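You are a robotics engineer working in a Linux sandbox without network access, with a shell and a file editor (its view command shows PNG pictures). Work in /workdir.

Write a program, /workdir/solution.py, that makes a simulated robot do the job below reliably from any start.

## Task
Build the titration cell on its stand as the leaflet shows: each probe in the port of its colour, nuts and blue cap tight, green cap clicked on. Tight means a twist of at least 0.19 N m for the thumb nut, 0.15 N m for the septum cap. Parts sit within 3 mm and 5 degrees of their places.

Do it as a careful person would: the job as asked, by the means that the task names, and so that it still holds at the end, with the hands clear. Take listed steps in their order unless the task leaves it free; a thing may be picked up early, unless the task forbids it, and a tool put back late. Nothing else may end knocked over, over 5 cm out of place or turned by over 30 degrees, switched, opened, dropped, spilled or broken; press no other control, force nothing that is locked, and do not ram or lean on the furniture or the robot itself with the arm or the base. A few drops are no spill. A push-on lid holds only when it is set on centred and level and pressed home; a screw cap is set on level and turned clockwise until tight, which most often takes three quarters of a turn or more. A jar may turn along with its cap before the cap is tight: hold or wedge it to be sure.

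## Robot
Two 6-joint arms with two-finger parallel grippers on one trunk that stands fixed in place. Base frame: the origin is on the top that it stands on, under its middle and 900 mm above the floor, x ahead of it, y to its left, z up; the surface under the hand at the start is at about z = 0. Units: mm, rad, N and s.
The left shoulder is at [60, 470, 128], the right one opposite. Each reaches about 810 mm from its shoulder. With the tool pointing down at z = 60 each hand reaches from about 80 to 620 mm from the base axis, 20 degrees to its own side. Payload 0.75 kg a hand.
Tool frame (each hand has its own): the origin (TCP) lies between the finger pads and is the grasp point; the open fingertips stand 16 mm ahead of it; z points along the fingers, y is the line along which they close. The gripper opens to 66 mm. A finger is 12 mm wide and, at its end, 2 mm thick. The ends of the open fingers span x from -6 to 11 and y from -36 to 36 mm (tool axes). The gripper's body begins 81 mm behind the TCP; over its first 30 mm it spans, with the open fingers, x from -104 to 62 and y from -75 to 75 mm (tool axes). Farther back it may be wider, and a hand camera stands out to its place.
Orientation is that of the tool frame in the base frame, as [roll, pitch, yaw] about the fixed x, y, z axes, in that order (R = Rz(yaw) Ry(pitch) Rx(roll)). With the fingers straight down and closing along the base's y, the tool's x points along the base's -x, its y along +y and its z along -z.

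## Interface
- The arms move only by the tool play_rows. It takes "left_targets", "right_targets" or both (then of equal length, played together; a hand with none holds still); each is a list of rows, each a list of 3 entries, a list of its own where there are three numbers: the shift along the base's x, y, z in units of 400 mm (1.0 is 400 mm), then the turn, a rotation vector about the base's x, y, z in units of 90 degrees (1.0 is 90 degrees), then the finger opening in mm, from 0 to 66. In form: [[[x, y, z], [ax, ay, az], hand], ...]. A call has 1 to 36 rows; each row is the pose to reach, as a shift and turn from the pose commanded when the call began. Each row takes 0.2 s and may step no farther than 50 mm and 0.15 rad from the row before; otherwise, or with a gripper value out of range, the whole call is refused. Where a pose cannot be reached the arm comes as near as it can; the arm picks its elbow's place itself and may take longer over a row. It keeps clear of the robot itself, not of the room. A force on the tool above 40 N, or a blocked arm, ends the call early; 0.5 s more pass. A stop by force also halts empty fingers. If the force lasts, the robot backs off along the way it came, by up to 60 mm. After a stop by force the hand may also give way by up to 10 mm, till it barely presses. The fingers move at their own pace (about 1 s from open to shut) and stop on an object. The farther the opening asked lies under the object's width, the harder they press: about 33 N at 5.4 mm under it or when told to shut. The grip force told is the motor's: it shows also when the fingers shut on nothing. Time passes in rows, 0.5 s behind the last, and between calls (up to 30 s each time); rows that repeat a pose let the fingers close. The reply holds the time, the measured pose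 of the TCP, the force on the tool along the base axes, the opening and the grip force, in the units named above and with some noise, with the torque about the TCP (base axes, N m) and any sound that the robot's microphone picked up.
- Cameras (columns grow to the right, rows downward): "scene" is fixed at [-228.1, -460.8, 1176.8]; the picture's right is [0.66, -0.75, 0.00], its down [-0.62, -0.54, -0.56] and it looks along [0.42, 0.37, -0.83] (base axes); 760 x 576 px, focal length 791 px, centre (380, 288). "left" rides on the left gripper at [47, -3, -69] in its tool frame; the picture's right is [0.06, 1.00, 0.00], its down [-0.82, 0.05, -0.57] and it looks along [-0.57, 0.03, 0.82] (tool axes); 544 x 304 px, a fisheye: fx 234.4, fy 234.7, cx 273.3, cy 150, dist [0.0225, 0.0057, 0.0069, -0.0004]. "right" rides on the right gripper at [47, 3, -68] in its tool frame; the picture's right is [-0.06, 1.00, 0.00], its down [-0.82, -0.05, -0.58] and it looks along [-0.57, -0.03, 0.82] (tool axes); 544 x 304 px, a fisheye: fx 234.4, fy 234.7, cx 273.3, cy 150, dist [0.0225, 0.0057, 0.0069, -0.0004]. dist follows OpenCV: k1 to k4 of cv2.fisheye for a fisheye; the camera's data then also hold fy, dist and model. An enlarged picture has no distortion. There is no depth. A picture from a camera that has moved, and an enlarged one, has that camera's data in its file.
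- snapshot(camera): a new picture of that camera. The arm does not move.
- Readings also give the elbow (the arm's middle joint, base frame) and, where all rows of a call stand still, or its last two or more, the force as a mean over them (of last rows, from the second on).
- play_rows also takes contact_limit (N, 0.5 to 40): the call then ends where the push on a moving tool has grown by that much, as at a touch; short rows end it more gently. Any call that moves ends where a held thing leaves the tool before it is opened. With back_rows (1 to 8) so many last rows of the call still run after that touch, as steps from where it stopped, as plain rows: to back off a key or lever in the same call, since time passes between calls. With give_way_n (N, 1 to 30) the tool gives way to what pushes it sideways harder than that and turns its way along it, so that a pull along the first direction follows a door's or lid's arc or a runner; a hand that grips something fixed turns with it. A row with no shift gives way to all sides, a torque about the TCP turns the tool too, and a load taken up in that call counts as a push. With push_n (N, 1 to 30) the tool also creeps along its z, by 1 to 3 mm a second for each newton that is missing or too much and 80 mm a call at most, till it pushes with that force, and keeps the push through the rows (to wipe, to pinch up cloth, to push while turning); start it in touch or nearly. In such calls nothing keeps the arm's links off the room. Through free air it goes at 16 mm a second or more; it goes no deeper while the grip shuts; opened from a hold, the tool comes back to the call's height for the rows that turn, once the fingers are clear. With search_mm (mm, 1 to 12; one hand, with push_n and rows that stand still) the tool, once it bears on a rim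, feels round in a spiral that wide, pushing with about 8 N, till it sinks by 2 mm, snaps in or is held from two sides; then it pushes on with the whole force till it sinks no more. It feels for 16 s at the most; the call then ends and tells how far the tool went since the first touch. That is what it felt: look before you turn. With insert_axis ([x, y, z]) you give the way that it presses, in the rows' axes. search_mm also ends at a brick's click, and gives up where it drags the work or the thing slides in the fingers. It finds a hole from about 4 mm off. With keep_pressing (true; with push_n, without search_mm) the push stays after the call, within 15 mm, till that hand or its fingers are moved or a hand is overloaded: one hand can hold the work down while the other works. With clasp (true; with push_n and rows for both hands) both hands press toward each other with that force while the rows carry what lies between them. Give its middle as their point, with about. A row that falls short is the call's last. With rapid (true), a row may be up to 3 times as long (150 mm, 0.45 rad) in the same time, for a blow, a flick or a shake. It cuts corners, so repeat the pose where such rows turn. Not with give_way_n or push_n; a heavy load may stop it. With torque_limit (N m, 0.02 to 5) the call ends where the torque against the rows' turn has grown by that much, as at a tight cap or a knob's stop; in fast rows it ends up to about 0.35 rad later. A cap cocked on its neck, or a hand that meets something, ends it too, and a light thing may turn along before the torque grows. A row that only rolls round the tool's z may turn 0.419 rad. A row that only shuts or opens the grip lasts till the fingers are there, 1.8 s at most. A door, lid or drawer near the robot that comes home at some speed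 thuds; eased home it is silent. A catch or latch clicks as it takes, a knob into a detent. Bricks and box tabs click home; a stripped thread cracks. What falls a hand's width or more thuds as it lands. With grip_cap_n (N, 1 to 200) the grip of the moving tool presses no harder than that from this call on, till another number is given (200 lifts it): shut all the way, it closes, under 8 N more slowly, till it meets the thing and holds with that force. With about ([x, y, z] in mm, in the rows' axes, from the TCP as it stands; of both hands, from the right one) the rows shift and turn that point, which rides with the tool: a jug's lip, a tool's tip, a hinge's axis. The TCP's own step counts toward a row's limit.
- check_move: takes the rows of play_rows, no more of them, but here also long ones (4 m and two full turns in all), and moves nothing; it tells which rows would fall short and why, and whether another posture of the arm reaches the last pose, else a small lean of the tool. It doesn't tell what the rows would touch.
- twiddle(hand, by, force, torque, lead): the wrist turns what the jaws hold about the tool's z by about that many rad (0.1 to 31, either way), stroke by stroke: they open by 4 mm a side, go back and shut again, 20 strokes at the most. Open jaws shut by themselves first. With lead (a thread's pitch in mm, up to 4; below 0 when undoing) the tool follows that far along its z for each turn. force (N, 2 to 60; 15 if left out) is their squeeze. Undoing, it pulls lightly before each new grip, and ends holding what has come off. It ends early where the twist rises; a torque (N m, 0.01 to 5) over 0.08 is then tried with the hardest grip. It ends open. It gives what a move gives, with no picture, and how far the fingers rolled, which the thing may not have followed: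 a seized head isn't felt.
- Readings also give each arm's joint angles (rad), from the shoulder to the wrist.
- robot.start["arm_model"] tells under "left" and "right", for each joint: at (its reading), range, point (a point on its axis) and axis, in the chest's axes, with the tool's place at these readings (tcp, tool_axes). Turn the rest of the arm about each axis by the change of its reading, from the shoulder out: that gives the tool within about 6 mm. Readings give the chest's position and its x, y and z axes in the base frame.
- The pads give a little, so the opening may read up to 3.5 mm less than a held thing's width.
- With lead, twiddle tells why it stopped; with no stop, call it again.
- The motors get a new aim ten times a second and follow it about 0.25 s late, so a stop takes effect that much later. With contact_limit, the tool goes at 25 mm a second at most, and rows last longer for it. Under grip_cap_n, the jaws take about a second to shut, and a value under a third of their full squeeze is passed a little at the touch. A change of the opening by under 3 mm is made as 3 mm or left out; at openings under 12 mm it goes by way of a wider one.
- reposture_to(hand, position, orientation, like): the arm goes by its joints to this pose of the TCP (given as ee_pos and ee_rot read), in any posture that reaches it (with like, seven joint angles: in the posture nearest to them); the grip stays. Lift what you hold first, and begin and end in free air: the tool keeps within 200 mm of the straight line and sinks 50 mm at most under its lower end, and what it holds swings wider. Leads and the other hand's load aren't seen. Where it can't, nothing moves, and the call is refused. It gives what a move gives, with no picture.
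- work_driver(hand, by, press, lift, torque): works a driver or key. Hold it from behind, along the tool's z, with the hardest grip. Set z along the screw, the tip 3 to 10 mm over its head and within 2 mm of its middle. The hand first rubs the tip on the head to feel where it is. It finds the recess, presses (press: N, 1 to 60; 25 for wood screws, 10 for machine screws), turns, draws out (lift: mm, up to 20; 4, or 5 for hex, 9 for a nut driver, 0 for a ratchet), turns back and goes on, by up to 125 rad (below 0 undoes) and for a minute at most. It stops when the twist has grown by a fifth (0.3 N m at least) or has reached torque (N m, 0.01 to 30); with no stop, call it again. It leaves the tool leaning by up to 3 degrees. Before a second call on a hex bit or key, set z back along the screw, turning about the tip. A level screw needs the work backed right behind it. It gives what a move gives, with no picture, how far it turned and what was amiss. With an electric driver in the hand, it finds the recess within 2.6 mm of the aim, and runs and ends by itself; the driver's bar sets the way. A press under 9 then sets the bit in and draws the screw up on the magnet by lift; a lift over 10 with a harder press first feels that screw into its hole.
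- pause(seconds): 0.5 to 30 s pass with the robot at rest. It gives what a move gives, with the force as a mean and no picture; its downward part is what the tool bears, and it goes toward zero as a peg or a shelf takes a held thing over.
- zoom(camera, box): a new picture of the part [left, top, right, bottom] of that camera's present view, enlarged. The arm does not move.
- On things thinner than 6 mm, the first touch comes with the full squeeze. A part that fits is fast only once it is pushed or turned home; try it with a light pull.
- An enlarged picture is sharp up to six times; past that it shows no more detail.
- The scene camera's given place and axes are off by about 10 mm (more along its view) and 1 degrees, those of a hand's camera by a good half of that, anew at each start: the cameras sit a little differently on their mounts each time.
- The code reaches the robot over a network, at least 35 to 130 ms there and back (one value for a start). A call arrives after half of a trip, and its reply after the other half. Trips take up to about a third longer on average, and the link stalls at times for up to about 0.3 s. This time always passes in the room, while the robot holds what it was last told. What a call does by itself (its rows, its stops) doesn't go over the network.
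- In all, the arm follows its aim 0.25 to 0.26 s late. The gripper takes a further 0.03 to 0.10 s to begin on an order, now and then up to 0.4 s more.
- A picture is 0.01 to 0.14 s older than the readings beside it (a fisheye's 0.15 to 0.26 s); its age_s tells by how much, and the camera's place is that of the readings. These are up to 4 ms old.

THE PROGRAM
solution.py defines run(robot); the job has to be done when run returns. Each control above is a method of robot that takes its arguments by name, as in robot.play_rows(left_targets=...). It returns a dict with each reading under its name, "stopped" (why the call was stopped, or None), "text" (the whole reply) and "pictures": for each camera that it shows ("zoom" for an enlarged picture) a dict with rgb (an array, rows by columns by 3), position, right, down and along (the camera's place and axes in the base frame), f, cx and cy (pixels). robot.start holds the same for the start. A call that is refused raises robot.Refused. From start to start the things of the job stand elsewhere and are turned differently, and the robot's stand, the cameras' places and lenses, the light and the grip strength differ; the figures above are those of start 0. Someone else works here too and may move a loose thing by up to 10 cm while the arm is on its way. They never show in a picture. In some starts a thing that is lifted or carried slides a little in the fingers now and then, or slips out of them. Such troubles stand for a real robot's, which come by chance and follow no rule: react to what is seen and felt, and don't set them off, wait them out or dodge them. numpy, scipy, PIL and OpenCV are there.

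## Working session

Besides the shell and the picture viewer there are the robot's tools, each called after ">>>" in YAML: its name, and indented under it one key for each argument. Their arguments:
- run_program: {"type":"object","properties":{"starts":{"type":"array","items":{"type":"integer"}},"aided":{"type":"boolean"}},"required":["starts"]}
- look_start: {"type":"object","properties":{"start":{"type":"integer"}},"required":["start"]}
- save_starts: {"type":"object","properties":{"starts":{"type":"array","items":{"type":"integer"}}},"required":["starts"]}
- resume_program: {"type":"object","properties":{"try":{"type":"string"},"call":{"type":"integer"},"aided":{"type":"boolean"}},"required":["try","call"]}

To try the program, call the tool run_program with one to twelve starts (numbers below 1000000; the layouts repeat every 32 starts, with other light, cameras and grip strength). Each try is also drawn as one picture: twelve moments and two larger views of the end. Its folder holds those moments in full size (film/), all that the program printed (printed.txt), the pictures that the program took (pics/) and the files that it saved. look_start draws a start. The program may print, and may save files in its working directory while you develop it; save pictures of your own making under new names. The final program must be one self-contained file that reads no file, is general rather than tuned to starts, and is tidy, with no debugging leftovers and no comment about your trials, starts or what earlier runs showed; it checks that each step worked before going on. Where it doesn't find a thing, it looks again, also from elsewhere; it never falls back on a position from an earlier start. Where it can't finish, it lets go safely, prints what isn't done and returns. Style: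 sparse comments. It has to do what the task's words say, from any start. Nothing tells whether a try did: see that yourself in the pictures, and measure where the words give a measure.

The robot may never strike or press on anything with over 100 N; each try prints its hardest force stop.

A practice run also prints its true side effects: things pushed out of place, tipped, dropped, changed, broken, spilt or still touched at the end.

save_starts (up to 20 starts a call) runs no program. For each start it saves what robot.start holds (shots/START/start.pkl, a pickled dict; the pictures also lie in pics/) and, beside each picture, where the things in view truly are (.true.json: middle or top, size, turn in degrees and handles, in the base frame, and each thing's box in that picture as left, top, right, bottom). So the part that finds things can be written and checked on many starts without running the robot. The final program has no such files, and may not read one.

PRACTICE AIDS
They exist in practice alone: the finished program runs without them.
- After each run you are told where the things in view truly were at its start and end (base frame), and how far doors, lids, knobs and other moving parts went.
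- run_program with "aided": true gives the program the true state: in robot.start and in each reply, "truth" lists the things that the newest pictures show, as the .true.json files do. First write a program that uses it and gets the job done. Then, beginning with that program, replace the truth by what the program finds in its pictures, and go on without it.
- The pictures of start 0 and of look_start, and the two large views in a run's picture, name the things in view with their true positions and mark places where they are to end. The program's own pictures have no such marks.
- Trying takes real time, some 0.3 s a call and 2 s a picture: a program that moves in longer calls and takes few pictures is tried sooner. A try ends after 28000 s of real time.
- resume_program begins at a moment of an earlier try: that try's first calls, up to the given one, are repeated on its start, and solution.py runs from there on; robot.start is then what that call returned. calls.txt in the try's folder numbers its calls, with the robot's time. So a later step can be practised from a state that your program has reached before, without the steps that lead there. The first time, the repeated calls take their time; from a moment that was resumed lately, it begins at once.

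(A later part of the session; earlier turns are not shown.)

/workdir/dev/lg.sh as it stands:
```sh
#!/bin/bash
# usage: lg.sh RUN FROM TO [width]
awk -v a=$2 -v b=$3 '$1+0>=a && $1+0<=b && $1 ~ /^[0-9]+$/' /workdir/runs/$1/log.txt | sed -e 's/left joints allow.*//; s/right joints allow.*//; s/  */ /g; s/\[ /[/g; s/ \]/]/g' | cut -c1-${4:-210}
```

>>> run_program:
  starts: [15,1,5,6,7,9,11,13,18,12,10,36]
  aided: true

```text
start 15: the program ran to its end; ended at 1688 s after 996 calls; force stops 0; side effects: none; picture: runs/033_start15/film.png
truly, at the start (base frame, mm): cell stirrer stand middle [730.0, -148.0, 77.0], turned -104.0 degrees; centring ring middle [428.0, -310.0, 8.0], turned -75.0 degrees; glass titration cell middle [390.0, -163.0, 41.0], turned 54.0 degrees; stirring cross middle [621.0, 217.0, 9.0], turned 142.0 degrees; seal ring middle [677.0, -441.0, 6.0], turned -108.0 degrees; cell head middle [470.0, -523.0, 16.0], turned -146.0 degrees; rubber septum middle [583.0, -138.0, 7.0], turned -115.0 degrees; drying tube middle [416.0, 117.0, 101.0], turned 87.0 degrees; platinum electrode middle [421.0, 217.0, 67.0], turned 87.0 degrees; dosing tip middle [418.0, 167.0, 63.0], turned 87.0 degrees; drain tube middle [414.0, 67.0, 63.0], turned 87.0 degrees; thumb nut middle [556.0, 342.0, 9.0], turned 84.0 degrees; thumb nut middle [505.0, 253.0, 13.0], turned -43.0 degrees; thumb nut middle [656.0, 125.0, 9.0], turned -2.0 degrees; septum cap middle [471.0, 153.0, 15.0], turned 5.0 degrees; vent cap middle [448.0, 335.0, 10.0], turned 79.0 degrees
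truly, at the end (base frame, mm): cell stirrer stand middle [477.0, -275.0, 77.0], turned -130.0 degrees; centring ring middle [477.0, -276.0, 46.0], turned -100.0 degrees; glass titration cell middle [477.0, -276.0, 79.0], turned 35.0 degrees; stirring cross middle [479.0, -276.0, 48.0], turned 48.0 degrees; seal ring middle [476.0, -277.0, 119.0], turned -58.0 degrees; cell head middle [487.0, -283.0, 141.0], turned -130.0 degrees; drying tube middle [507.0, -273.0, 166.0], turned 36.0 degrees; platinum electrode middle [480.0, -305.0, 132.0], turned 65.0 degrees; dosing tip middle [474.0, -246.0, 128.0], turned -13.0 degrees; drain tube middle [447.0, -278.0, 128.0], turned 51.0 degrees; thumb nut middle [415.0, -298.0, 147.0], turned -130.0 degrees; thumb nut middle [488.0, -210.0, 148.0], turned -62.0 degrees; thumb nut middle [527.0, -318.0, 148.0], turned 45.0 degrees; septum cap middle [477.0, -275.0, 156.0], turned 102.0 degrees; vent cap middle [506.0, -273.0, 207.0], turned -171.0 degrees
Not done: cross
calls 996 cpu 60 real 2864

start 1: the program ran to its end; ended at 1240 s after 756 calls; force stops 0; side effects: none; picture: runs/033_start1/film.png
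truly, at the start (base frame, mm): cell stirrer stand middle [271.0, 177.0, 77.0], turned -88.0 degrees; centring ring middle [402.0, 342.0, 8.0], turned -102.0 degrees; glass titration cell middle [119.0, 302.0, 41.0], turned 87.0 degrees; stirring cross middle [525.0, -226.0, 6.0], turned 74.0 degrees; seal ring middle [214.0, 567.0, 6.0], turned 103.0 degrees; cell head middle [388.0, 509.0, 16.0], turned 91.0 degrees; rubber septum middle [528.0, 129.0, 7.0], turned 14.0 degrees; drying tube middle [410.0, -65.0, 101.0], turned -89.0 degrees; platinum electrode middle [412.0, -165.0, 67.0], turned -89.0 degrees; dosing tip middle [411.0, -115.0, 63.0], turned -89.0 degrees; drain tube middle [410.0, -15.0, 63.0], turned -89.0 degrees; thumb nut middle [425.0, 230.0, 9.0], turned 57.0 degrees; thumb nut middle [82.0, -9.0, 9.0], turned 109.0 degrees; thumb nut middle [423.0, -302.0, 9.0], turned -2.0 degrees; septum cap middle [212.0, -143.0, 13.0], turned 132.0 degrees; vent cap middle [266.0, -134.0, 14.0], turned 8.0 degrees
truly, at the end (base frame, mm): cell stirrer stand middle [271.0, 177.0, 77.0], turned -88.0 degrees; centring ring middle [271.0, 176.0, 46.0], turned -148.0 degrees; glass titration cell middle [271.0, 175.0, 79.0], turned 102.0 degrees; seal ring middle [270.0, 176.0, 119.0], turned 33.0 degrees; cell head middle [284.0, 177.0, 141.0], turned -88.0 degrees; rubber septum middle [271.0, 176.0, 157.0], turned -15.0 degrees; drying tube middle [291.0, 198.0, 166.0], turned -74.0 degrees; platinum electrode middle [293.0, 156.0, 132.0], turned 46.0 degrees; dosing tip middle [249.0, 197.0, 128.0], turned -89.0 degrees; drain tube middle [251.0, 155.0, 128.0], turned -165.0 degrees; thumb nut middle [337.0, 179.0, 148.0], turned 86.0 degrees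; thumb nut middle [236.0, 233.0, 148.0], turned -114.0 degrees; thumb nut middle [240.0, 118.0, 147.0], turned -60.0 degrees; septum cap middle [271.0, 176.0, 156.0], turned -174.0 degrees; vent cap middle [291.0, 198.0, 207.0], turned 39.0 degrees
The cell is built.
calls 756 cpu 40 real 2522

start 5: the program ran to its end; ended at 2264 s after 1177 calls; force stops 0; side effects: none; picture: runs/033_start5/film.png
truly, at the start (base frame, mm): cell stirrer stand middle [293.0, 146.0, 77.0], turned -87.0 degrees; centring ring middle [280.0, 344.0, 8.0], turned -81.0 degrees; glass titration cell middle [123.0, 221.0, 41.0], turned -66.0 degrees; stirring cross middle [65.0, 62.0, 6.0], turned 173.0 degrees; seal ring middle [250.0, 463.0, 6.0], turned 99.0 degrees; cell head middle [470.0, 571.0, 16.0], turned -36.0 degrees; rubber septum middle [117.0, 48.0, 7.0], turned -113.0 degrees; drying tube middle [420.0, -70.0, 101.0], turned -90.0 degrees; platinum electrode middle [420.0, -170.0, 67.0], turned -90.0 degrees; dosing tip middle [420.0, -120.0, 63.0], turned -90.0 degrees; drain tube middle [420.0, -20.0, 63.0], turned -90.0 degrees; thumb nut middle [601.0, -118.0, 9.0], turned 89.0 degrees; thumb nut middle [463.0, -63.0, 9.0], turned 113.0 degrees; thumb nut middle [377.0, -198.0, 13.0], turned -93.0 degrees; septum cap middle [309.0, -289.0, 11.0], turned -33.0 degrees; vent cap middle [450.0, 162.0, 10.0], turned 99.0 degrees
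truly, at the end (base frame, mm): cell stirrer stand middle [278.0, 157.0, 77.0], turned -97.0 degrees; centring ring middle [278.0, 157.0, 46.0], turned -137.0 degrees; glass titration cell middle [278.0, 156.0, 79.0], turned -59.0 degrees; stirring cross middle [277.0, 154.0, 48.0], turned -125.0 degrees; seal ring middle [278.0, 157.0, 119.0], turned 113.0 degrees; cell head middle [290.0, 155.0, 141.0], turned -97.0 degrees; drying tube middle [311.0, 150.0, 151.0], turned -157.0 degrees; platinum electrode middle [296.0, 133.0, 132.0], turned -66.0 degrees; dosing tip middle [260.0, 180.0, 128.0], turned -84.0 degrees; drain tube middle [254.0, 139.0, 128.0], turned -20.0 degrees; thumb nut middle [238.0, 104.0, 147.0], turned -18.0 degrees; thumb nut middle [344.0, 149.0, 148.0], turned -123.0 degrees; thumb nut middle [252.0, 218.0, 148.0], turned 80.0 degrees; septum cap middle [278.0, 157.0, 156.0], turned 111.0 degrees; vent cap middle [327.0, 113.0, 151.0], turned 23.0 degrees
Stopped: the green cap cannot be found
Not done: green cap
calls 1177 cpu 92 real 3307

start 6: the program ran to its end; ended at 1218 s after 724 calls; force stops 0; side effects: none; picture: runs/033_start6/film.png
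truly, at the start (base frame, mm): cell stirrer stand middle [305.0, 150.0, 77.0], turned -90.0 degrees; centring ring middle [486.0, 228.0, 8.0], turned 145.0 degrees; glass titration cell middle [172.0, 347.0, 41.0], turned 89.0 degrees; stirring cross middle [341.0, -199.0, 10.0], turned 69.0 degrees; seal ring middle [281.0, 564.0, 6.0], turned -20.0 degrees; cell head middle [454.0, 439.0, 16.0], turned -85.0 degrees; rubber septum middle [329.0, -122.0, 11.0], turned -134.0 degrees; drying tube middle [420.0, -70.0, 101.0], turned -90.0 degrees; platinum electrode middle [420.0, -170.0, 67.0], turned -90.0 degrees; dosing tip middle [420.0, -120.0, 63.0], turned -90.0 degrees; drain tube middle [420.0, -20.0, 63.0], turned -90.0 degrees; thumb nut middle [320.0, 302.0, 9.0], turned -142.0 degrees; thumb nut middle [231.0, -160.0, 13.0], turned 73.0 degrees; thumb nut middle [367.0, 4.0, 13.0], turned 34.0 degrees; septum cap middle [507.0, -85.0, 11.0], turned 49.0 degrees; vent cap middle [296.0, -302.0, 10.0], turned -118.0 degrees
truly, at the end (base frame, mm): cell stirrer stand middle [305.0, 151.0, 77.0], turned -89.0 degrees; centring ring middle [305.0, 151.0, 46.0], turned 110.0 degrees; glass titration cell middle [305.0, 151.0, 79.0], turned 90.0 degrees; stirring cross middle [304.0, 151.0, 48.0], turned 178.0 degrees; seal ring middle [306.0, 152.0, 119.0], turned -92.0 degrees; cell head middle [317.0, 151.0, 141.0], turned -89.0 degrees; rubber septum middle [305.0, 151.0, 157.0], turned -134.0 degrees; drying tube middle [326.0, 173.0, 166.0], turned -72.0 degrees; platinum electrode middle [327.0, 130.0, 132.0], turned 47.0 degrees; dosing tip middle [284.0, 172.0, 128.0], turned -90.0 degrees; drain tube middle [284.0, 130.0, 128.0], turned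 -11.0 degrees; thumb nut middle [271.0, 208.0, 148.0], turned -145.0 degrees; thumb nut middle [273.0, 94.0, 147.0], turned -65.0 degrees; thumb nut middle [371.0, 152.0, 148.0], turned 28.0 degrees; septum cap middle [305.0, 151.0, 156.0], turned -23.0 degrees; vent cap middle [326.0, 173.0, 207.0], turned -41.0 degrees
The cell is built.
calls 724 cpu 44 real 2408

start 7: the program ran to its end; ended at 1336 s after 757 calls; force stops 0; side effects: none; picture: runs/033_start7/film.png
truly, at the start (base frame, mm): cell stirrer stand middle [286.0, -42.0, 77.0], turned -177.0 degrees; centring ring middle [473.0, -64.0, 8.0], turned 98.0 degrees; glass titration cell middle [236.0, 148.0, 41.0], turned 94.0 degrees; stirring cross middle [628.0, -345.0, 6.0], turned -140.0 degrees; seal ring middle [97.0, 304.0, 6.0], turned -105.0 degrees; cell head middle [544.0, 295.0, 16.0], turned -17.0 degrees; rubber septum middle [415.0, 42.0, 7.0], turned 147.0 degrees; drying tube middle [427.0, -276.0, 101.0], turned -91.0 degrees; platinum electrode middle [425.0, -376.0, 67.0], turned -91.0 degrees; dosing tip middle [426.0, -326.0, 63.0], turned -91.0 degrees; drain tube middle [428.0, -226.0, 63.0], turned -91.0 degrees; thumb nut middle [227.0, -409.0, 9.0], turned -85.0 degrees; thumb nut middle [87.0, -328.0, 9.0], turned 76.0 degrees; thumb nut middle [55.0, -185.0, 9.0], turned -60.0 degrees; septum cap middle [330.0, -217.0, 15.0], turned 20.0 degrees; vent cap middle [179.0, -170.0, 10.0], turned 79.0 degrees
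truly, at the end (base frame, mm): cell stirrer stand middle [241.0, 28.0, 77.0], turned 158.0 degrees; centring ring middle [241.0, 28.0, 46.0], turned 125.0 degrees; glass titration cell middle [241.0, 28.0, 79.0], turned 73.0 degrees; stirring cross middle [242.0, 26.0, 48.0], turned -175.0 degrees; cell head middle [235.0, 17.0, 141.0], turned 158.0 degrees; rubber septum middle [240.0, 29.0, 157.0], turned 124.0 degrees; drying tube middle [251.0, 1.0, 166.0], turned 7.0 degrees; platinum electrode middle [212.0, 17.0, 132.0], turned -38.0 degrees; dosing tip middle [268.0, 39.0, 128.0], turned -88.0 degrees; drain tube middle [229.0, 56.0, 128.0], turned -20.0 degrees; thumb nut middle [200.0, 80.0, 147.0], turned 13.0 degrees; thumb nut middle [306.0, 37.0, 148.0], turned -27.0 degrees; thumb nut middle [216.0, -33.0, 148.0], turned -150.0 degrees; septum cap middle [240.0, 28.0, 156.0], turned 18.0 degrees; vent cap middle [251.0, 1.0, 207.0], turned 72.0 degrees
The cell is built.
calls 757 cpu 42 real 2411

start 9: the program ran to its end; ended at 1204 s after 706 calls; force stops 0; side effects: none; picture: runs/033_start9/film.png
truly, at the start (base frame, mm): cell stirrer stand middle [333.0, 141.0, 77.0], turned -89.0 degrees; centring ring middle [486.0, 177.0, 8.0], turned -5.0 degrees; glass titration cell middle [245.0, 340.0, 41.0], turned -67.0 degrees; stirring cross middle [274.0, -185.0, 10.0], turned 5.0 degrees; seal ring middle [213.0, 528.0, 6.0], turned 110.0 degrees; cell head middle [461.0, 489.0, 16.0], turned -41.0 degrees; rubber septum middle [175.0, -80.0, 7.0], turned -116.0 degrees; drying tube middle [420.0, -70.0, 101.0], turned -90.0 degrees; platinum electrode middle [420.0, -170.0, 67.0], turned -90.0 degrees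; dosing tip middle [420.0, -120.0, 63.0], turned -90.0 degrees; drain tube middle [420.0, -20.0, 63.0], turned -90.0 degrees; thumb nut middle [345.0, -17.0, 13.0], turned -36.0 degrees; thumb nut middle [143.0, -130.0, 9.0], turned -173.0 degrees; thumb nut middle [382.0, -139.0, 13.0], turned 113.0 degrees; septum cap middle [510.0, 77.0, 11.0], turned 87.0 degrees; vent cap middle [549.0, -123.0, 10.0], turned -123.0 degrees
truly, at the end (base frame, mm): cell stirrer stand middle [333.0, 142.0, 77.0], turned -88.0 degrees; centring ring middle [334.0, 141.0, 46.0], turned -39.0 degrees; glass titration cell middle [334.0, 142.0, 79.0], turned -85.0 degrees; stirring cross middle [334.0, 142.0, 48.0], turned 62.0 degrees; seal ring middle [333.0, 143.0, 119.0], turned -26.0 degrees; cell head middle [345.0, 143.0, 141.0], turned -88.0 degrees; rubber septum middle [333.0, 142.0, 157.0], turned -55.0 degrees; drying tube middle [353.0, 164.0, 166.0], turned -73.0 degrees; platinum electrode middle [355.0, 121.0, 132.0], turned 63.0 degrees; dosing tip middle [311.0, 163.0, 128.0], turned -73.0 degrees; drain tube middle [312.0, 120.0, 128.0], turned -10.0 degrees; thumb nut middle [399.0, 144.0, 148.0], turned -161.0 degrees; thumb nut middle [302.0, 84.0, 147.0], turned 40.0 degrees; thumb nut middle [298.0, 198.0, 148.0], turned 176.0 degrees; septum cap middle [333.0, 142.0, 156.0], turned 71.0 degrees; vent cap middle [353.0, 164.0, 207.0], turned -31.0 degrees
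The cell is built.
calls 706 cpu 39 real 2353

start 11: the program ran to its end; ended at 436 s after 269 calls; force stops 14, the hardest at 48 N; side effects: none; picture: runs/033_start11/film.png
truly, at the start (base frame, mm): cell stirrer stand middle [182.0, 206.0, 77.0], turned -92.0 degrees; centring ring middle [222.0, 445.0, 8.0], turned 9.0 degrees; glass titration cell middle [363.0, 233.0, 41.0], turned 21.0 degrees; stirring cross middle [109.0, 62.0, 6.0], turned 124.0 degrees; seal ring middle [158.0, 601.0, 6.0], turned 90.0 degrees; cell head middle [432.0, 601.0, 16.0], turned -148.0 degrees; rubber septum middle [454.0, -141.0, 7.0], turned -138.0 degrees; drying tube middle [382.0, -8.0, 101.0], turned -91.0 degrees; platinum electrode middle [381.0, -108.0, 67.0], turned -91.0 degrees; dosing tip middle [381.0, -58.0, 63.0], turned -91.0 degrees; drain tube middle [383.0, 42.0, 63.0], turned -91.0 degrees; thumb nut middle [234.0, 84.0, 13.0], turned 79.0 degrees; thumb nut middle [240.0, -231.0, 9.0], turned -123.0 degrees; thumb nut middle [55.0, -82.0, 9.0], turned -84.0 degrees; septum cap middle [119.0, -142.0, 11.0], turned -170.0 degrees; vent cap middle [452.0, -190.0, 10.0], turned -32.0 degrees
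truly, at the end (base frame, mm): cell stirrer stand middle [181.0, 208.0, 77.0], turned -91.0 degrees; centring ring middle [222.0, 445.0, 8.0], turned 9.0 degrees; glass titration cell middle [364.0, 392.0, 41.0], turned 35.0 degrees; stirring cross middle [109.0, 62.0, 6.0], turned 124.0 degrees; seal ring middle [158.0, 601.0, 6.0], turned 90.0 degrees; cell head middle [432.0, 601.0, 16.0], turned -148.0 degrees; rubber septum middle [454.0, -141.0, 7.0], turned -138.0 degrees; drying tube middle [382.0, -8.0, 101.0], turned -91.0 degrees; platinum electrode middle [381.0, -108.0, 67.0], turned -91.0 degrees; dosing tip middle [381.0, -58.0, 63.0], turned -91.0 degrees; drain tube middle [383.0, 42.0, 63.0], turned -91.0 degrees; thumb nut middle [234.0, 84.0, 13.0], turned 79.0 degrees; thumb nut middle [240.0, -231.0, 9.0], turned -123.0 degrees; thumb nut middle [55.0, -82.0, 9.0], turned -84.0 degrees; septum cap middle [119.0, -142.0, 11.0], turned -170.0 degrees; vent cap middle [452.0, -190.0, 10.0], turned -32.0 degrees
Stopped: stopped in row 2 (left hand): the force on the tool passed its limit at 46 N (the readings are from after the stop); the commanded pose is now the measured one
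Not done: centring ring, glass, cross, seal ring, head, nut, nut, nut, septum, blue cap, drain tube, dosing tip, electrode, drying tube, green cap
calls 269 cpu 50 real 652

start 13: the program ran to its end; ended at 1133 s after 671 calls; force stops 0; side effects: none; picture: runs/033_start13/film.png
truly, at the start (base frame, mm): cell stirrer stand middle [255.0, 203.0, 77.0], turned 90.0 degrees; centring ring middle [429.0, 346.0, 8.0], turned 116.0 degrees; glass titration cell middle [273.0, 374.0, 41.0], turned 173.0 degrees; seal ring middle [233.0, 522.0, 6.0], turned -103.0 degrees; cell head middle [413.0, 529.0, 16.0], turned 76.0 degrees; rubber septum middle [483.0, 87.0, 7.0], turned 133.0 degrees; drying tube middle [370.0, -20.0, 101.0], turned -90.0 degrees; platinum electrode middle [370.0, -120.0, 67.0], turned -90.0 degrees; dosing tip middle [370.0, -70.0, 63.0], turned -90.0 degrees; drain tube middle [370.0, 30.0, 63.0], turned -90.0 degrees; thumb nut middle [487.0, 153.0, 9.0], turned 66.0 degrees; thumb nut middle [164.0, -180.0, 9.0], turned 114.0 degrees; thumb nut middle [116.0, 84.0, 9.0], turned 84.0 degrees; septum cap middle [474.0, 215.0, 11.0], turned -164.0 degrees; vent cap middle [129.0, -78.0, 10.0], turned 93.0 degrees; probe holder middle [290.0, -45.0, 37.0], turned -90.0 degrees
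truly, at the end (base frame, mm): cell stirrer stand middle [255.0, 205.0, 77.0], turned 90.0 degrees; centring ring middle [256.0, 205.0, 46.0], turned 130.0 degrees; glass titration cell middle [257.0, 205.0, 79.0], turned 150.0 degrees; seal ring middle [256.0, 206.0, 119.0], turned -159.0 degrees; cell head middle [242.0, 205.0, 141.0], turned 90.0 degrees; rubber septum middle [255.0, 205.0, 157.0], turned 132.0 degrees; drying tube middle [234.0, 184.0, 166.0], turned -90.0 degrees; platinum electrode middle [233.0, 226.0, 132.0], turned -90.0 degrees; dosing tip middle [276.0, 184.0, 128.0], turned -46.0 degrees; drain tube middle [276.0, 226.0, 128.0], turned -152.0 degrees; thumb nut middle [288.0, 147.0, 148.0], turned 162.0 degrees; thumb nut middle [288.0, 262.0, 147.0], turned 66.0 degrees; thumb nut middle [189.0, 205.0, 148.0], turned -71.0 degrees; septum cap middle [255.0, 205.0, 156.0], turned 138.0 degrees; vent cap middle [234.0, 184.0, 207.0], turned -162.0 degrees
The cell is built.
calls 671 cpu 43 real 2235

start 18: the program ran to its end; ended at 1326 s after 768 calls; force stops 0; side effects: none; picture: runs/033_start18/film.png
truly, at the start (base frame, mm): cell stirrer stand middle [220.0, 151.0, 77.0], turned -93.0 degrees; centring ring middle [419.0, 231.0, 8.0], turned 74.0 degrees; glass titration cell middle [268.0, 328.0, 41.0], turned 58.0 degrees; stirring cross middle [19.0, -86.0, 6.0], turned 88.0 degrees; seal ring middle [234.0, 527.0, 6.0], turned -9.0 degrees; cell head middle [528.0, 464.0, 16.0], turned -136.0 degrees; drying tube middle [370.0, -70.0, 101.0], turned -90.0 degrees; platinum electrode middle [370.0, -170.0, 67.0], turned -90.0 degrees; dosing tip middle [370.0, -120.0, 63.0], turned -90.0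 degrees; drain tube middle [370.0, -20.0, 63.0], turned -90.0 degrees; thumb nut middle [402.0, 124.0, 9.0], turned -10.0 degrees; thumb nut middle [98.0, -72.0, 9.0], turned -58.0 degrees; thumb nut middle [101.0, -205.0, 9.0], turned 151.0 degrees; septum cap middle [304.0, -143.0, 15.0], turned -116.0 degrees; vent cap middle [238.0, -192.0, 14.0], turned -27.0 degrees; probe holder middle [290.0, -95.0, 37.0], turned -90.0 degrees
truly, at the end (base frame, mm): cell stirrer stand middle [217.0, 149.0, 77.0], turned -92.0 degrees; centring ring middle [217.0, 149.0, 46.0], turned 41.0 degrees; glass titration cell middle [217.0, 148.0, 79.0], turned 31.0 degrees; stirring cross middle [216.0, 149.0, 48.0], turned -180.0 degrees; seal ring middle [217.0, 147.0, 119.0], turned -94.0 degrees; cell head middle [230.0, 148.0, 141.0], turned -92.0 degrees; drying tube middle [239.0, 169.0, 166.0], turned -90.0 degrees; platinum electrode middle [238.0, 126.0, 132.0], turned -47.0 degrees; dosing tip middle [196.0, 171.0, 128.0], turned -92.0 degrees; drain tube middle [195.0, 129.0, 128.0], turned -169.0 degrees; thumb nut middle [283.0, 147.0, 148.0], turned -8.0 degrees; thumb nut middle [186.0, 207.0, 148.0], turned 114.0 degrees; thumb nut middle [183.0, 93.0, 147.0], turned -67.0 degrees; septum cap middle [217.0, 149.0, 156.0], turned -152.0 degrees; vent cap middle [239.0, 169.0, 207.0], turned 6.0 degrees
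Not done: cross, head
calls 768 cpu 41 real 2535

start 12: the program ran to its end; ended at 1224 s after 674 calls; force stops 0; side effects: none; picture: runs/033_start12/film.png
truly, at the start (base frame, mm): cell stirrer stand middle [279.0, 44.0, 77.0], turned -80.0 degrees; centring ring middle [366.0, 289.0, 8.0], turned 55.0 degrees; glass titration cell middle [89.0, 126.0, 41.0], turned -66.0 degrees; stirring cross middle [450.0, 181.0, 6.0], turned 27.0 degrees; seal ring middle [239.0, 475.0, 6.0], turned 92.0 degrees; cell head middle [567.0, 393.0, 16.0], turned 2.0 degrees; rubber septum middle [194.0, -191.0, 7.0], turned -180.0 degrees; drying tube middle [427.0, -165.0, 101.0], turned -90.0 degrees; platinum electrode middle [428.0, -265.0, 67.0], turned -90.0 degrees; dosing tip middle [427.0, -215.0, 63.0], turned -90.0 degrees; drain tube middle [427.0, -115.0, 63.0], turned -90.0 degrees; thumb nut middle [263.0, -92.0, 13.0], turned 63.0 degrees; thumb nut middle [381.0, -144.0, 13.0], turned -78.0 degrees; thumb nut middle [205.0, -277.0, 9.0], turned -50.0 degrees; septum cap middle [384.0, -407.0, 11.0], turned -121.0 degrees; vent cap middle [483.0, 10.0, 10.0], turned 167.0 degrees
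truly, at the end (base frame, mm): cell stirrer stand middle [280.0, 43.0, 77.0], turned -80.0 degrees; centring ring middle [280.0, 42.0, 46.0], turned 34.0 degrees; glass titration cell middle [281.0, 42.0, 79.0], turned -10.0 degrees; stirring cross middle [281.0, 43.0, 48.0], turned -20.0 degrees; seal ring middle [281.0, 42.0, 119.0], turned 5.0 degrees; cell head middle [292.0, 45.0, 141.0], turned -80.0 degrees; rubber septum middle [280.0, 43.0, 157.0], turned -164.0 degrees; drying tube middle [298.0, 68.0, 166.0], turned -66.0 degrees; platinum electrode middle [305.0, 26.0, 132.0], turned -16.0 degrees; dosing tip middle [256.0, 61.0, 128.0], turned -2.0 degrees; drain tube middle [263.0, 19.0, 128.0], turned -66.0 degrees; thumb nut middle [345.0, 54.0, 148.0], turned 116.0 degrees; thumb nut middle [238.0, 94.0, 148.0], turned 105.0 degrees; thumb nut middle [256.0, -18.0, 147.0], turned -160.0 degrees; septum cap middle [280.0, 43.0, 156.0], turned -80.0 degrees; vent cap middle [298.0, 67.0, 207.0], turned 145.0 degrees
The cell is built.
calls 674 cpu 38 real 2387

start 10: the program ran to its end; ended at 1215 s after 716 calls; force stops 0; side effects: none; picture: runs/033_start10/film.png
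truly, at the start (base frame, mm): cell stirrer stand middle [305.0, -50.0, 77.0], turned -90.0 degrees; centring ring middle [473.0, -88.0, 8.0], turned -63.0 degrees; glass titration cell middle [206.0, 121.0, 41.0], turned -41.0 degrees; stirring cross middle [158.0, -129.0, 6.0], turned -146.0 degrees; seal ring middle [174.0, 321.0, 6.0], turned 56.0 degrees; cell head middle [416.0, 334.0, 16.0], turned 90.0 degrees; rubber septum middle [412.0, 144.0, 7.0], turned -44.0 degrees; drying tube middle [410.0, -284.0, 101.0], turned -85.0 degrees; platinum electrode middle [419.0, -383.0, 67.0], turned -85.0 degrees; dosing tip middle [414.0, -334.0, 63.0], turned -85.0 degrees; drain tube middle [405.0, -234.0, 63.0], turned -85.0 degrees; thumb nut middle [494.0, -287.0, 9.0], turned -180.0 degrees; thumb nut middle [548.0, -351.0, 9.0], turned 174.0 degrees; thumb nut middle [239.0, -297.0, 13.0], turned 32.0 degrees; septum cap middle [141.0, -213.0, 11.0], turned -35.0 degrees; vent cap middle [362.0, -394.0, 14.0], turned 82.0 degrees
truly, at the end (base frame, mm): cell stirrer stand middle [277.0, -89.0, 77.0], turned -94.0 degrees; centring ring middle [278.0, -90.0, 46.0], turned -51.0 degrees; glass titration cell middle [278.0, -91.0, 79.0], turned -74.0 degrees; stirring cross middle [279.0, -93.0, 48.0], turned -6.0 degrees; seal ring middle [278.0, -91.0, 119.0], turned 159.0 degrees; cell head middle [289.0, -90.0, 141.0], turned -94.0 degrees; rubber septum middle [277.0, -89.0, 157.0], turned -53.0 degrees; drying tube middle [299.0, -70.0, 166.0], turned -34.0 degrees; platinum electrode middle [297.0, -112.0, 132.0], turned 14.0 degrees; dosing tip middle [258.0, -67.0, 128.0], turned -15.0 degrees; drain tube middle [255.0, -109.0, 128.0], turned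 -64.0 degrees; thumb nut middle [248.0, -30.0, 148.0], turned -62.0 degrees; thumb nut middle [241.0, -144.0, 147.0], turned 26.0 degrees; thumb nut middle [343.0, -94.0, 148.0], turned 50.0 degrees; septum cap middle [277.0, -89.0, 156.0], turned -85.0 degrees; vent cap middle [299.0, -70.0, 207.0], turned 137.0 degrees
Not done: cross
calls 716 cpu 40 real 2477

start 36: the program ran to its end; ended at 1631 s after 927 calls; force stops 0; side effects: none; picture: runs/033_start36/film.png
truly, at the start (base frame, mm): cell stirrer stand middle [545.0, -100.0, 77.0], turned 90.0 degrees; centring ring middle [384.0, -143.0, 8.0], turned 30.0 degrees; glass titration cell middle [423.0, -276.0, 41.0], turned 153.0 degrees; stirring cross middle [703.0, 65.0, 6.0], turned -68.0 degrees; seal ring middle [677.0, -423.0, 6.0], turned 115.0 degrees; cell head middle [442.0, -458.0, 16.0], turned 134.0 degrees; rubber septum middle [417.0, -12.0, 7.0], turned 1.0 degrees; drying tube middle [430.0, 120.0, 101.0], turned 90.0 degrees; platinum electrode middle [430.0, 220.0, 67.0], turned 90.0 degrees; dosing tip middle [430.0, 170.0, 63.0], turned 90.0 degrees; drain tube middle [430.0, 70.0, 63.0], turned 90.0 degrees; thumb nut middle [643.0, -265.0, 9.0], turned -146.0 degrees; thumb nut middle [558.0, 267.0, 13.0], turned -103.0 degrees; thumb nut middle [382.0, 353.0, 9.0], turned -107.0 degrees; septum cap middle [316.0, 136.0, 11.0], turned 75.0 degrees; vent cap middle [356.0, -49.0, 10.0], turned 63.0 degrees
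truly, at the end (base frame, mm): cell stirrer stand middle [436.0, -254.0, 77.0], turned 141.0 degrees; centring ring middle [436.0, -254.0, 46.0], turned 20.0 degrees; glass titration cell middle [436.0, -256.0, 79.0], turned 178.0 degrees; stirring cross middle [437.0, -255.0, 48.0], turned 171.0 degrees; seal ring middle [436.0, -256.0, 119.0], turned 167.0 degrees; cell head middle [428.0, -264.0, 141.0], turned 141.0 degrees; rubber septum middle [435.0, -254.0, 157.0], turned -9.0 degrees; drying tube middle [438.0, -284.0, 166.0], turned 51.0 degrees; platinum electrode middle [405.0, -258.0, 132.0], turned 66.0 degrees; dosing tip middle [465.0, -251.0, 128.0], turned 6.0 degrees; drain tube middle [432.0, -224.0, 128.0], turned 144.0 degrees; thumb nut middle [395.0, -305.0, 148.0], turned -70.0 degrees; thumb nut middle [501.0, -264.0, 148.0], turned -101.0 degrees; thumb nut middle [412.0, -192.0, 147.0], turned 163.0 degrees; septum cap middle [435.0, -254.0, 156.0], turned 33.0 degrees; vent cap middle [438.0, -284.0, 207.0], turned -36.0 degrees
The cell is built.
calls 927 cpu 57 real 2960
```

```bash
cd /workdir && dev/sm.sh 033_start{5,11,10,15,18} | cut -c1-3200
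```

```text
== 033_start5: Stopped: the green cap cannot be found Not done: green cap calls 1177 cpu 92 real 3307 
; 39 centring ring l12 e-1 s-1.0 <++ t0.1 a0.8 z-1.0>; 65 glass l0 [70 FIND glass] [71 trouble the glass was not where it had been]; 71 glass l12 e-0 s-0.5 <+. t0.3 a0.5 z-0.5>; 97 cross r33 s-0.4; 123 cross l13 s-0.5 <+. t0.1 a0.8 z-0.1>; 154 seal ring l0 e1 s-1.2 <++ t0.1 a1.0 z-1.0>; 179 head l0 [196 trouble stopped in row 7 (left hand): the force on the tool changed by as much as was aske] e13 s6.0 <++ t0.1 a0.1 z-1.1>; 202 nut r42* s-1.2; 225 nut l12 e2 s-2.3; 248 nut l0 T5.55 F; 288 nut r45 e5 e-0 s-2.1; 316 nut l0 T5.55 F; 359 nut r33 e5 e-1 s-2.4; 384 nut l0 T5.55 F; 427 nut l0 T0.74 T; 447 nut l0 T0.25 T; 471 nut l0 T0.43 T; 507 nut l0 [539 trouble the fingers found nothing to turn]; 541 nut l0 [545 trouble the nut was not where it had been]; 545 nut l0 T0.01 T; 560 septum l24 e4 e-0 s-0.1 <++ t0.5 a0.5 z-0.2>; 585 blue cap r40 e4 s-0.3; 609 blue cap l0 T1.40 F; 633 blue cap l0 T0.68 T; 650 drain tube l24 e-0 s-0.3 <++ t0.2 a0.3 z0.0>; 674 drying tube l33 e1 s0.1 <++ t0.2 a0.4 z-0.2>; 700 dosing tip l45 e2 s-0.3 <.+ t0.2 a0.2 z-0.2>; 729 electrode r40 e3 s-0.4 <.+ t0.3 a0.1 z-0.2>; 756 green cap l0 e2 HEARD:snap s-1.9 [784 FIND green cap] [819 trouble the green cap cannot be found] [819 FIND green cap] [855 trouble the green cap cannot be found] [855 FIND green cap] [895 trouble the green cap cannot be found] [895 FIND green cap] [937 trouble the green cap cannot be found] [937 FIND green cap] [978 trouble the green cap cannot be found] [978 FIND green cap] [1017 trouble the green cap cannot be found] [1017 FIND green cap] [1057 trouble the green cap cannot be found] [1057 FIND green cap] [1096 trouble the green cap cannot be found] [1096 FIND green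 cap] [1138 trouble the green cap cannot be found] [1138 FIND green cap] [1176 trouble the green cap cannot be found] [1176 SKIPPED green cap the green cap cannot be found]
== 033_start11: Stopped: stopped in row 2 (left hand): the force on the tool passed its limit at 46 N (the readings are from after the stop); the commanded pose is now the measured one Not done: centring ring, glass, cross, seal ring, head, nut, nut, nut, septum, blue cap, drain tube, dosing tip, electrode, drying 
[77 DRAG [ 57. -33.] [ 90. -15.] ['glass'] [188. 202.] 87]; 77 glass l0 s0.8 [109 trouble stopped in row 3 (left hand): the force on the tool passed its limit at 41 N (the ] [109 DRAG [ 57. -33.] [ 60. -15.] [] [188. 201.] 87] [119 trouble stopped in row 3 (left hand): the force on the tool passed its limit at 42 N (the ] [119 DRAG [ 57. -33.] [ 90. -15.] [] [188. 201.] 87] [128 trouble stopped in row 3 (left hand): the force on the tool passed its limit at 40 N (the ] [128 DRAG [ 57. -33.] [ 90. -15.] [] [188. 201.] 87] [140 trouble the fingers missed the rod] [140 DRAG [ 57. -33.] [ 90. -15.] [] [188. 201.] 87] [152 trouble the fingers missed the rod] [152 DRAG [ 57. -33.] [ 90. -15.] [] [188. 201.] 87] [164 trouble the fingers missed the rod] [164 DRAG [ 57. -33.] [ 90. -15.] [] [188. 201.] 88] [176 trouble the fingers missed the rod] [176 DRAG [ 57. -33.] [ 60. -15.] [] [188. 201.] 88] [186 trouble stopped in row 3 (left hand): the force on the tool passed its limit at 46 N (the ] [186 DRAG [ 57. -33.] [ 60. -15.] [] [188. 201.] 88] [195 trouble stopped in row 3 (left hand): the force on the tool passed its limit at 40 N (the ] [195 DRAG [ 57. -33.] [ 60. -15.] [] [188. 201.] 88] [204 trouble stopped in row 3 (left hand): the force on the tool passed its limit at 42 N (the ] [204 DRAG [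 57. -33.] [ 60. -15.] [] [187. 201.] 88] [214 trouble stopped in row 3 (left hand): the force on the tool passed its limit at 45 N (the ] [214 DRAG [ 57. -33.] [ 60. -15.] [] [187. 201.] 88] [223 trouble stopped in row 3 (left hand): the force on the tool passed its limit at 40 N (the ] [223 DRAG [ 57. -33.] [ 60. -15.] [] [187. 201.] 88] [233 trouble stopped in row 3 (left hand): the force on the tool passed its limit at 42 N (the ] [233 DRAG [ 57. -33.] [ 60. -15.] [] [187. 201.] 88] [243 trouble stopped in row 2 (left hand): the force on the tool passed its limit at 40 N (the ] [243 DRAG [ 57. -33.] [ 60. -15.] [] [187. 202.] 88] [255 trouble the fingers missed the rod] [255 DRAG [ 57. -33.] [ 60. -15.] [] [187. 202.] 88] [265 trouble stopped in row 2 (left hand): the force on the tool passed its limit at 46 N (the ]
== 033_start10: Not done: cross calls 716 cpu 40 real 2477 
[38 DRAG [ 57. -33.] [-15. -30.] [] [304. -51.] -91]; 52 centring ring r12 e-1 s-1.4 <++ t0.1 a0.3 z-1.0>; 79 glass r24 e8 [100 trouble the glass does not go down into its ring] s1.8; 115 glass l24 e8 s0.3 <-. t0.0 a0.0 z0.0>; 144 cross r13 s-0.8 <+. t0.2 a1.3 z-0.6>; 172 seal ring l24 e1 s0.1 <++ t0.3 a0.7 z-0.5>; 198 head l24 e28 [220 FEEL 25.59] e-0 s-0.4 <++ t0.1 a1.0 z-0.8>; 227 nut r0 e2 s-1.8; 250 nut r0 T5.55 F; 290 nut r0 e2 s-0.5 T5.55 F; 346 nut r0 e1 s-1.4; 364 nut r0 T5.55 F; 405 nut r0 T1.05 T; 438 nut r0 T0.41 T; 468 nut r0 T0.24 T; 495 nut r0 T0.01 T; 511 septum l24 e1 s0.4 <++ t0.3 a0.5 z-0.2>; 536 blue cap r12 e6 s3.7; 558 blue cap r0 T1.40 F; 578 blue cap r0 T0.64 T; 596 dosing tip r0 e4 s3.5 <-+ t0.1 a0.4 z0.1>; 618 electrode r0 e1 s0.4 <-+ t0.1 a0.3 z0.0>; 643 drying tube r0 e0 s0.3 <++ t0.2 a0.5 z-0.1>; 668 drain tube r0 e0 s0.3 <-+ t0.2 a0.3 z-0.0>; 691 green cap r0 e2 HEARD:snap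 s-0.1 <++ t0.2 a0.2 z0.3>
== 033_start15: Not done: cross calls 996 cpu 60 real 2864 
[40 DRAG [ 57. -33.] [-270. -120.] ['centring ring', 'glass', 'septum'] [ 731. -151.] -104]; 40 centring ring r0 [47 FIND centring ring] [48 trouble the centring ring was not where it had been] [48 DRAG [ 57. -33.] [-270. -120.] ['centring ring', 'glass', 'septum'] [ 731. -151.] -104]; 48 centring ring r0 s0.3; 70 glass r0 s-0.1; 95 septum r24 s-0.2 [130 DRAG [ 57. -33.] [-180. -75.] [] [ 651. -199.] -117] [143 DRAG [ 57. -33.] [-90. -30.] [] [ 565. -242.] -123]; 156 centring ring r12 e-1 s-1.3 <++ t0.1 a0.5 z-0.9>; 180 glass r0 e0 s-0.5 <+. t0.4 a0.8 z-0.5>; 206 cross l24 s1.2; 229 cross r13 s0.3 <+. t0.4 a3.1 z-0.2>; 257 cross r13 s-1.3 <+. t0.3 a2.8 z-0.3>; 285 cross r13 s0.1 <+. t0.2 a2.8 z-0.2>; 310 seal ring r12 e2 s-0.7 <++ t0.4 a2.2 z-0.8>; 334 head r0 e2 s-1.1 <++ t0.2 a0.3 z-1.0>; 358 nut l33 s1.1; 380 nut r0 e2 s-0.1 T5.55 F; 437 nut l12 s0.1; 459 nut r0 e1 s-2.0 T5.55 F; 518 nut l12 s0.9; 539 nut r0 e4 s-0.5 T5.55 F; 597 nut r0 T0.83 T; 619 nut r0 T0.28 T; 649 nut r0 T0.37 T; 682 nut r0 T0.05 T; 700 septum r0 e2 s1.8 <++ t0.6 a0.3 z-0.3>; 723 blue cap l12 s0.4; 746 blue cap r0 e4 s1.8; 768 blue cap r0 T1.40 F; 788 blue cap r0 T0.68 T; 806 rack l0; 822 drain tube r12 e2 s-0.3 <++ t0.4 a0.1 z-0.3>; 848 drying tube r12 e1 s0.2 <++ t0.4 a0.5 z-0.2>; 875 dosing tip r33 e0 s0.0 <++ t0.1 a0.2 z-0.0>; 901 electrode r40 e-0 s-0.4 <++ t0.5 a0.5 z-0.2>; 929 green cap l0 s1.8; 952 green cap r0 e4 HEARD:snap s0.3 <++ t0.2 a0.5 z0.2>; 979 rack l0
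== 033_start18: Not done: cross, head calls 768 cpu 41 real 2535 
; 40 centring ring l12 e-0 s-1.1 <-+ t0.1 a0.3 z-1.1>; 64 glass l0 e3 s3.0 <+. t0.5 a0.7 z-0.5>; 89 cross r40 s-0.2; 113 cross l13 s0.4 <+. t0.4 a2.2 z-0.5>; 143 cross l13 s-0.9 <+. t0.3 a2.6 z0.1>; 166 cross l13 s-1.1 <+. t0.5 a2.0 z-0.2>; 190 seal ring l0 e3 s3.0 <+- t0.3 a1.0 z0.7>; 214 head l0 e4 s2.9 <++ t4.6 a0.2 z2.5>; 236 head l0 e3 s2.6 <++ t4.6 a0.5 z2.4>; 248 head l0 e3 s2.3 <++ t4.3 a0.5 z2.2>; 260 nut l0 e1 s-2.3; 278 nut l0 T5.55 F; 319 nut l40 e4 s-1.1; 339 nut l0 T5.55 F; 380 nut r24 [408 FIND stand] e11 [416 FEEL 11.03] e4 s4.3; 420 nut l0 T5.55 F; 464 nut l0 T0.74 T; 487 nut l0 T0.29 T; 513 nut l0 T0.40 T; 545 nut l0 T0.02 T; 561 septum l24 e2 s1.3 <++ t0.2 a0.3 z-0.3>; 585 blue cap l33 e6 s1.8; 604 blue cap l0 T1.40 F; 624 blue cap l0 T0.65 T; 642 drain tube l24 e0 s-0.8 <++ t0.2 a0.3 z-0.3>; 667 drying tube l24 e5 s-0.0 <++ t0.2 a0.3 z-0.0>; 689 dosing tip l40 e-1 s-0.6 <++ t0.1 a0.5 z-0.2>; 712 electrode r40 e2 s-0.8 <.+ t0.2 a0.1 z-0.3>; 739 green cap l40 e3 HEARD:snap s-13.2 <++ t0.2 a0.1 z0.2>
```

View /workdir/runs/033_start11/film.png

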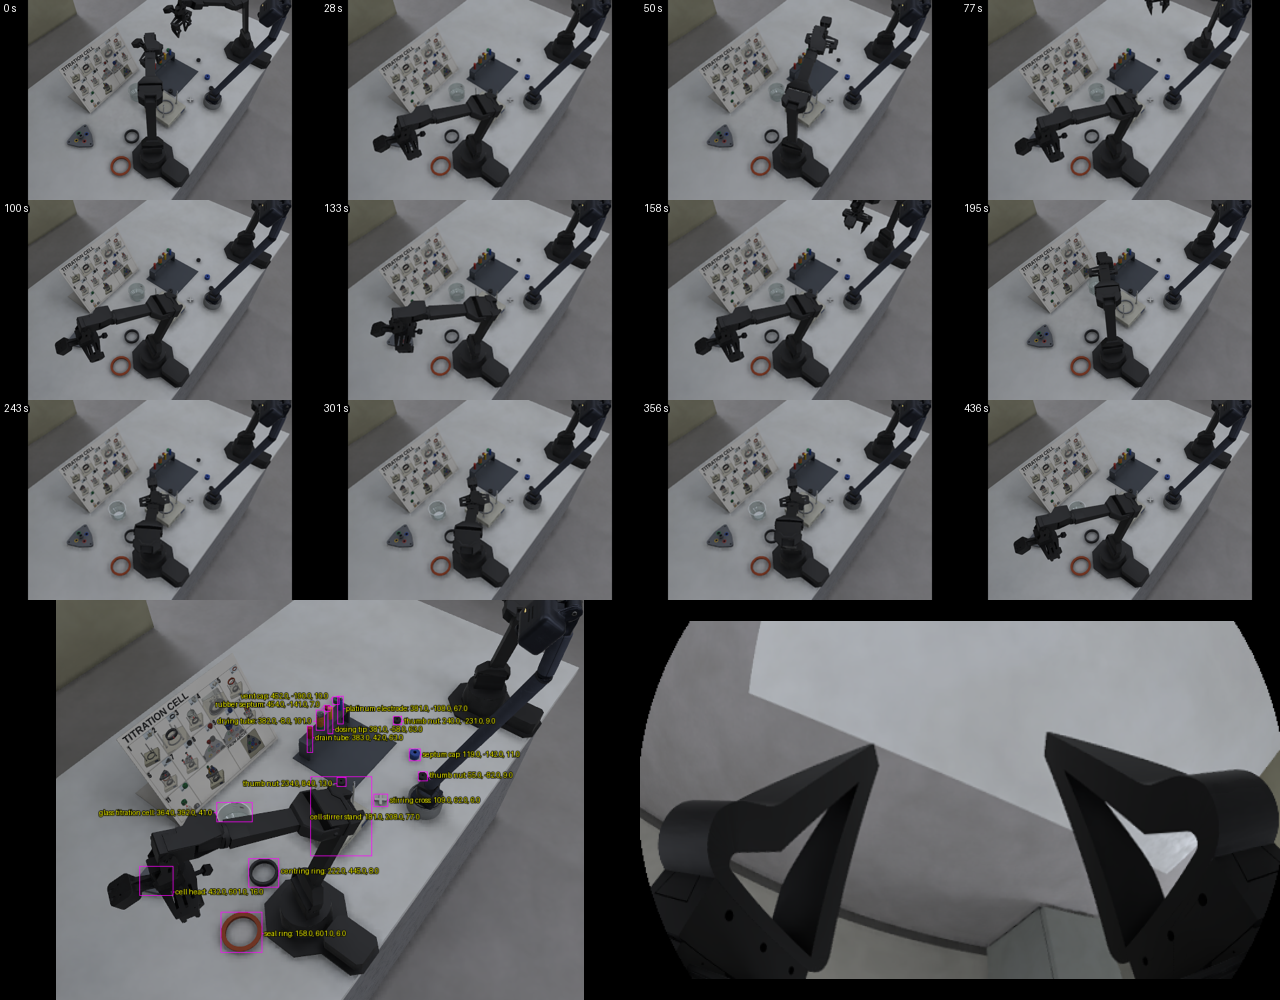

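```bash
cd /workdir && dev/lg.sh 033_start11 0 112 200 | grep -E 'found|stan[0-9]' | cut -c1-200 | head -70
```

```text
 7 found rack [296.25 -44.09 37.25] 
 7 found seal ring [156.28 594.98 6.] true [158. 601. 6.] tilt0 z[0.0, 12.0] est-true [-1.7 -6. -0.]
 7 found centring ring [218.7 438.45 7.99] true [222. 445. 8.] tilt0 z[0.0, 16.0] est-true [-3.3 -6.6 -0.]
 7 found glass [357.82 223.67 40.65] true [363. 233. 41.] tilt0 z[0.0, 82.0] est-true [-5.2 -9.3 -0.3]
 7 found blue cap [110.65 -152.38 10.6] true [119. -142. 11.] tilt0 z[0.0, 21.0] est-true [-8.3 -10.4 -0.4]
 7 found septum [445.68 -155.65 7.] true [454. -141. 7.] tilt0 z[0.0, 14.0] est-true [-8.3 -14.6 -0.]
 7 found nut [231.28 -244.03 8.5] true [240. -231. 9.] tilt0 z[0.0, 17.0] est-true [-8.7 -13. -0.5]
 7 found nut [441.41 -201.29 8.5] true [240. -231. 9.] tilt0 z[0.0, 17.0] est-true [201.4 29.7 -0.5]
 7 found cross [102.56 53.45 5.75] true [109. 62. 6.] tilt0 z[0.0, 12.0] est-true [-6.4 -8.6 -0.3]
 13 found head [436.26 591.08 15.99] true [432. 601. 16.] tilt0 z[0.0, 32.0] est-true [4.3 -9.9 -0.]
 17 found stand [180.56 202.08 76.61] true [182. 206. 77.] tilt0 z[0.0, 153.0] est-true [-1.4 -3.9 -0.4]
 21 found nut [50.65 -86.27 8.5] true [55. -82. 9.] tilt0 z[0.0, 17.0] est-true [-4.3 -4.3 -0.5]
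 23 # l f260 fing100/0 rack100/3 cent96/1!(12) nut100/0 nut100/0 stan72/1 glas60/1 cros37/1!(100)
 35 # r f260 fing74/0 rack93/6 head77/0 elec100/3 drai100/0 dosi100/0 seal100/2 dryi78/0 cent100/1 stan66/2 glas82/0 cros41/9!(100)
 47 # l f260 fing98/0 rack97/1 drai100/1 cent98/3 nut97/0 nut100/0 stan72/2 glas67/1 cros35/0!(100)
 52 # l f260 fing99/0 rack100/0 head97/1 elec100/1!(13) drai100/0 seal89/0 dryi87/0 cent100/0 nut84/12 sept57/2 stan65/11 glas20/0!(100)
 61 # r f260 fing100/0 rack96/0 head74/0 elec93/0 drai100/2 dosi100/0 dryi82/0 nut82/9 sept100/7 stan75/5 glas100/0
 67 # r f260 fing87/0 rack97/1 elec99/0 cent100/0 blue73/1 nut97/0 nut83/5 nut100/0 sept94/3 stan61/5 glas68/0 cros32/0!(100)
 80 # l f321 fing98/3 stan100/0!(6) glas98/1
 82 # l f296 fing99/2 stan94/0!(7) glas97/0
 88 # s f758 rack98/0 head76/0 elec83/3 dosi95/0 seal92/0 dryi61/0 cent100/0 blue100/0 nut96/0 nut91/4 nut100/0 sept77/2 stan57/2 cros84/0
 90 # l f235 rack65/0 cent76/0!(13) stan100/3!(10)
 92 # l f219 cent100/0!(6) stan90/3!(8)
 95 # l f219 stan94/4!(7)
102 # s f2004 rack97/0 drai100/0 cent98/0 blue100/0 nut100/0 stan62/13 glas46/3!(57) cros75/2
103 # l f219 fing100/0 rack80/1 drai59/0 dryi89/0 blue31/1!(100) sept59/1 stan63/4 glas57/0 cros53/11!(85)
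105 # l f219 fing100/0 rack79/2 drai53/0!(80) dryi94/0 blue73/1 stan66/4 glas56/6 cros60/6
112 # s f2004 rack97/0 drai100/0 cent98/0 blue100/0 nut100/0 stan61/4 glas35/1!(58) cros75/1
```

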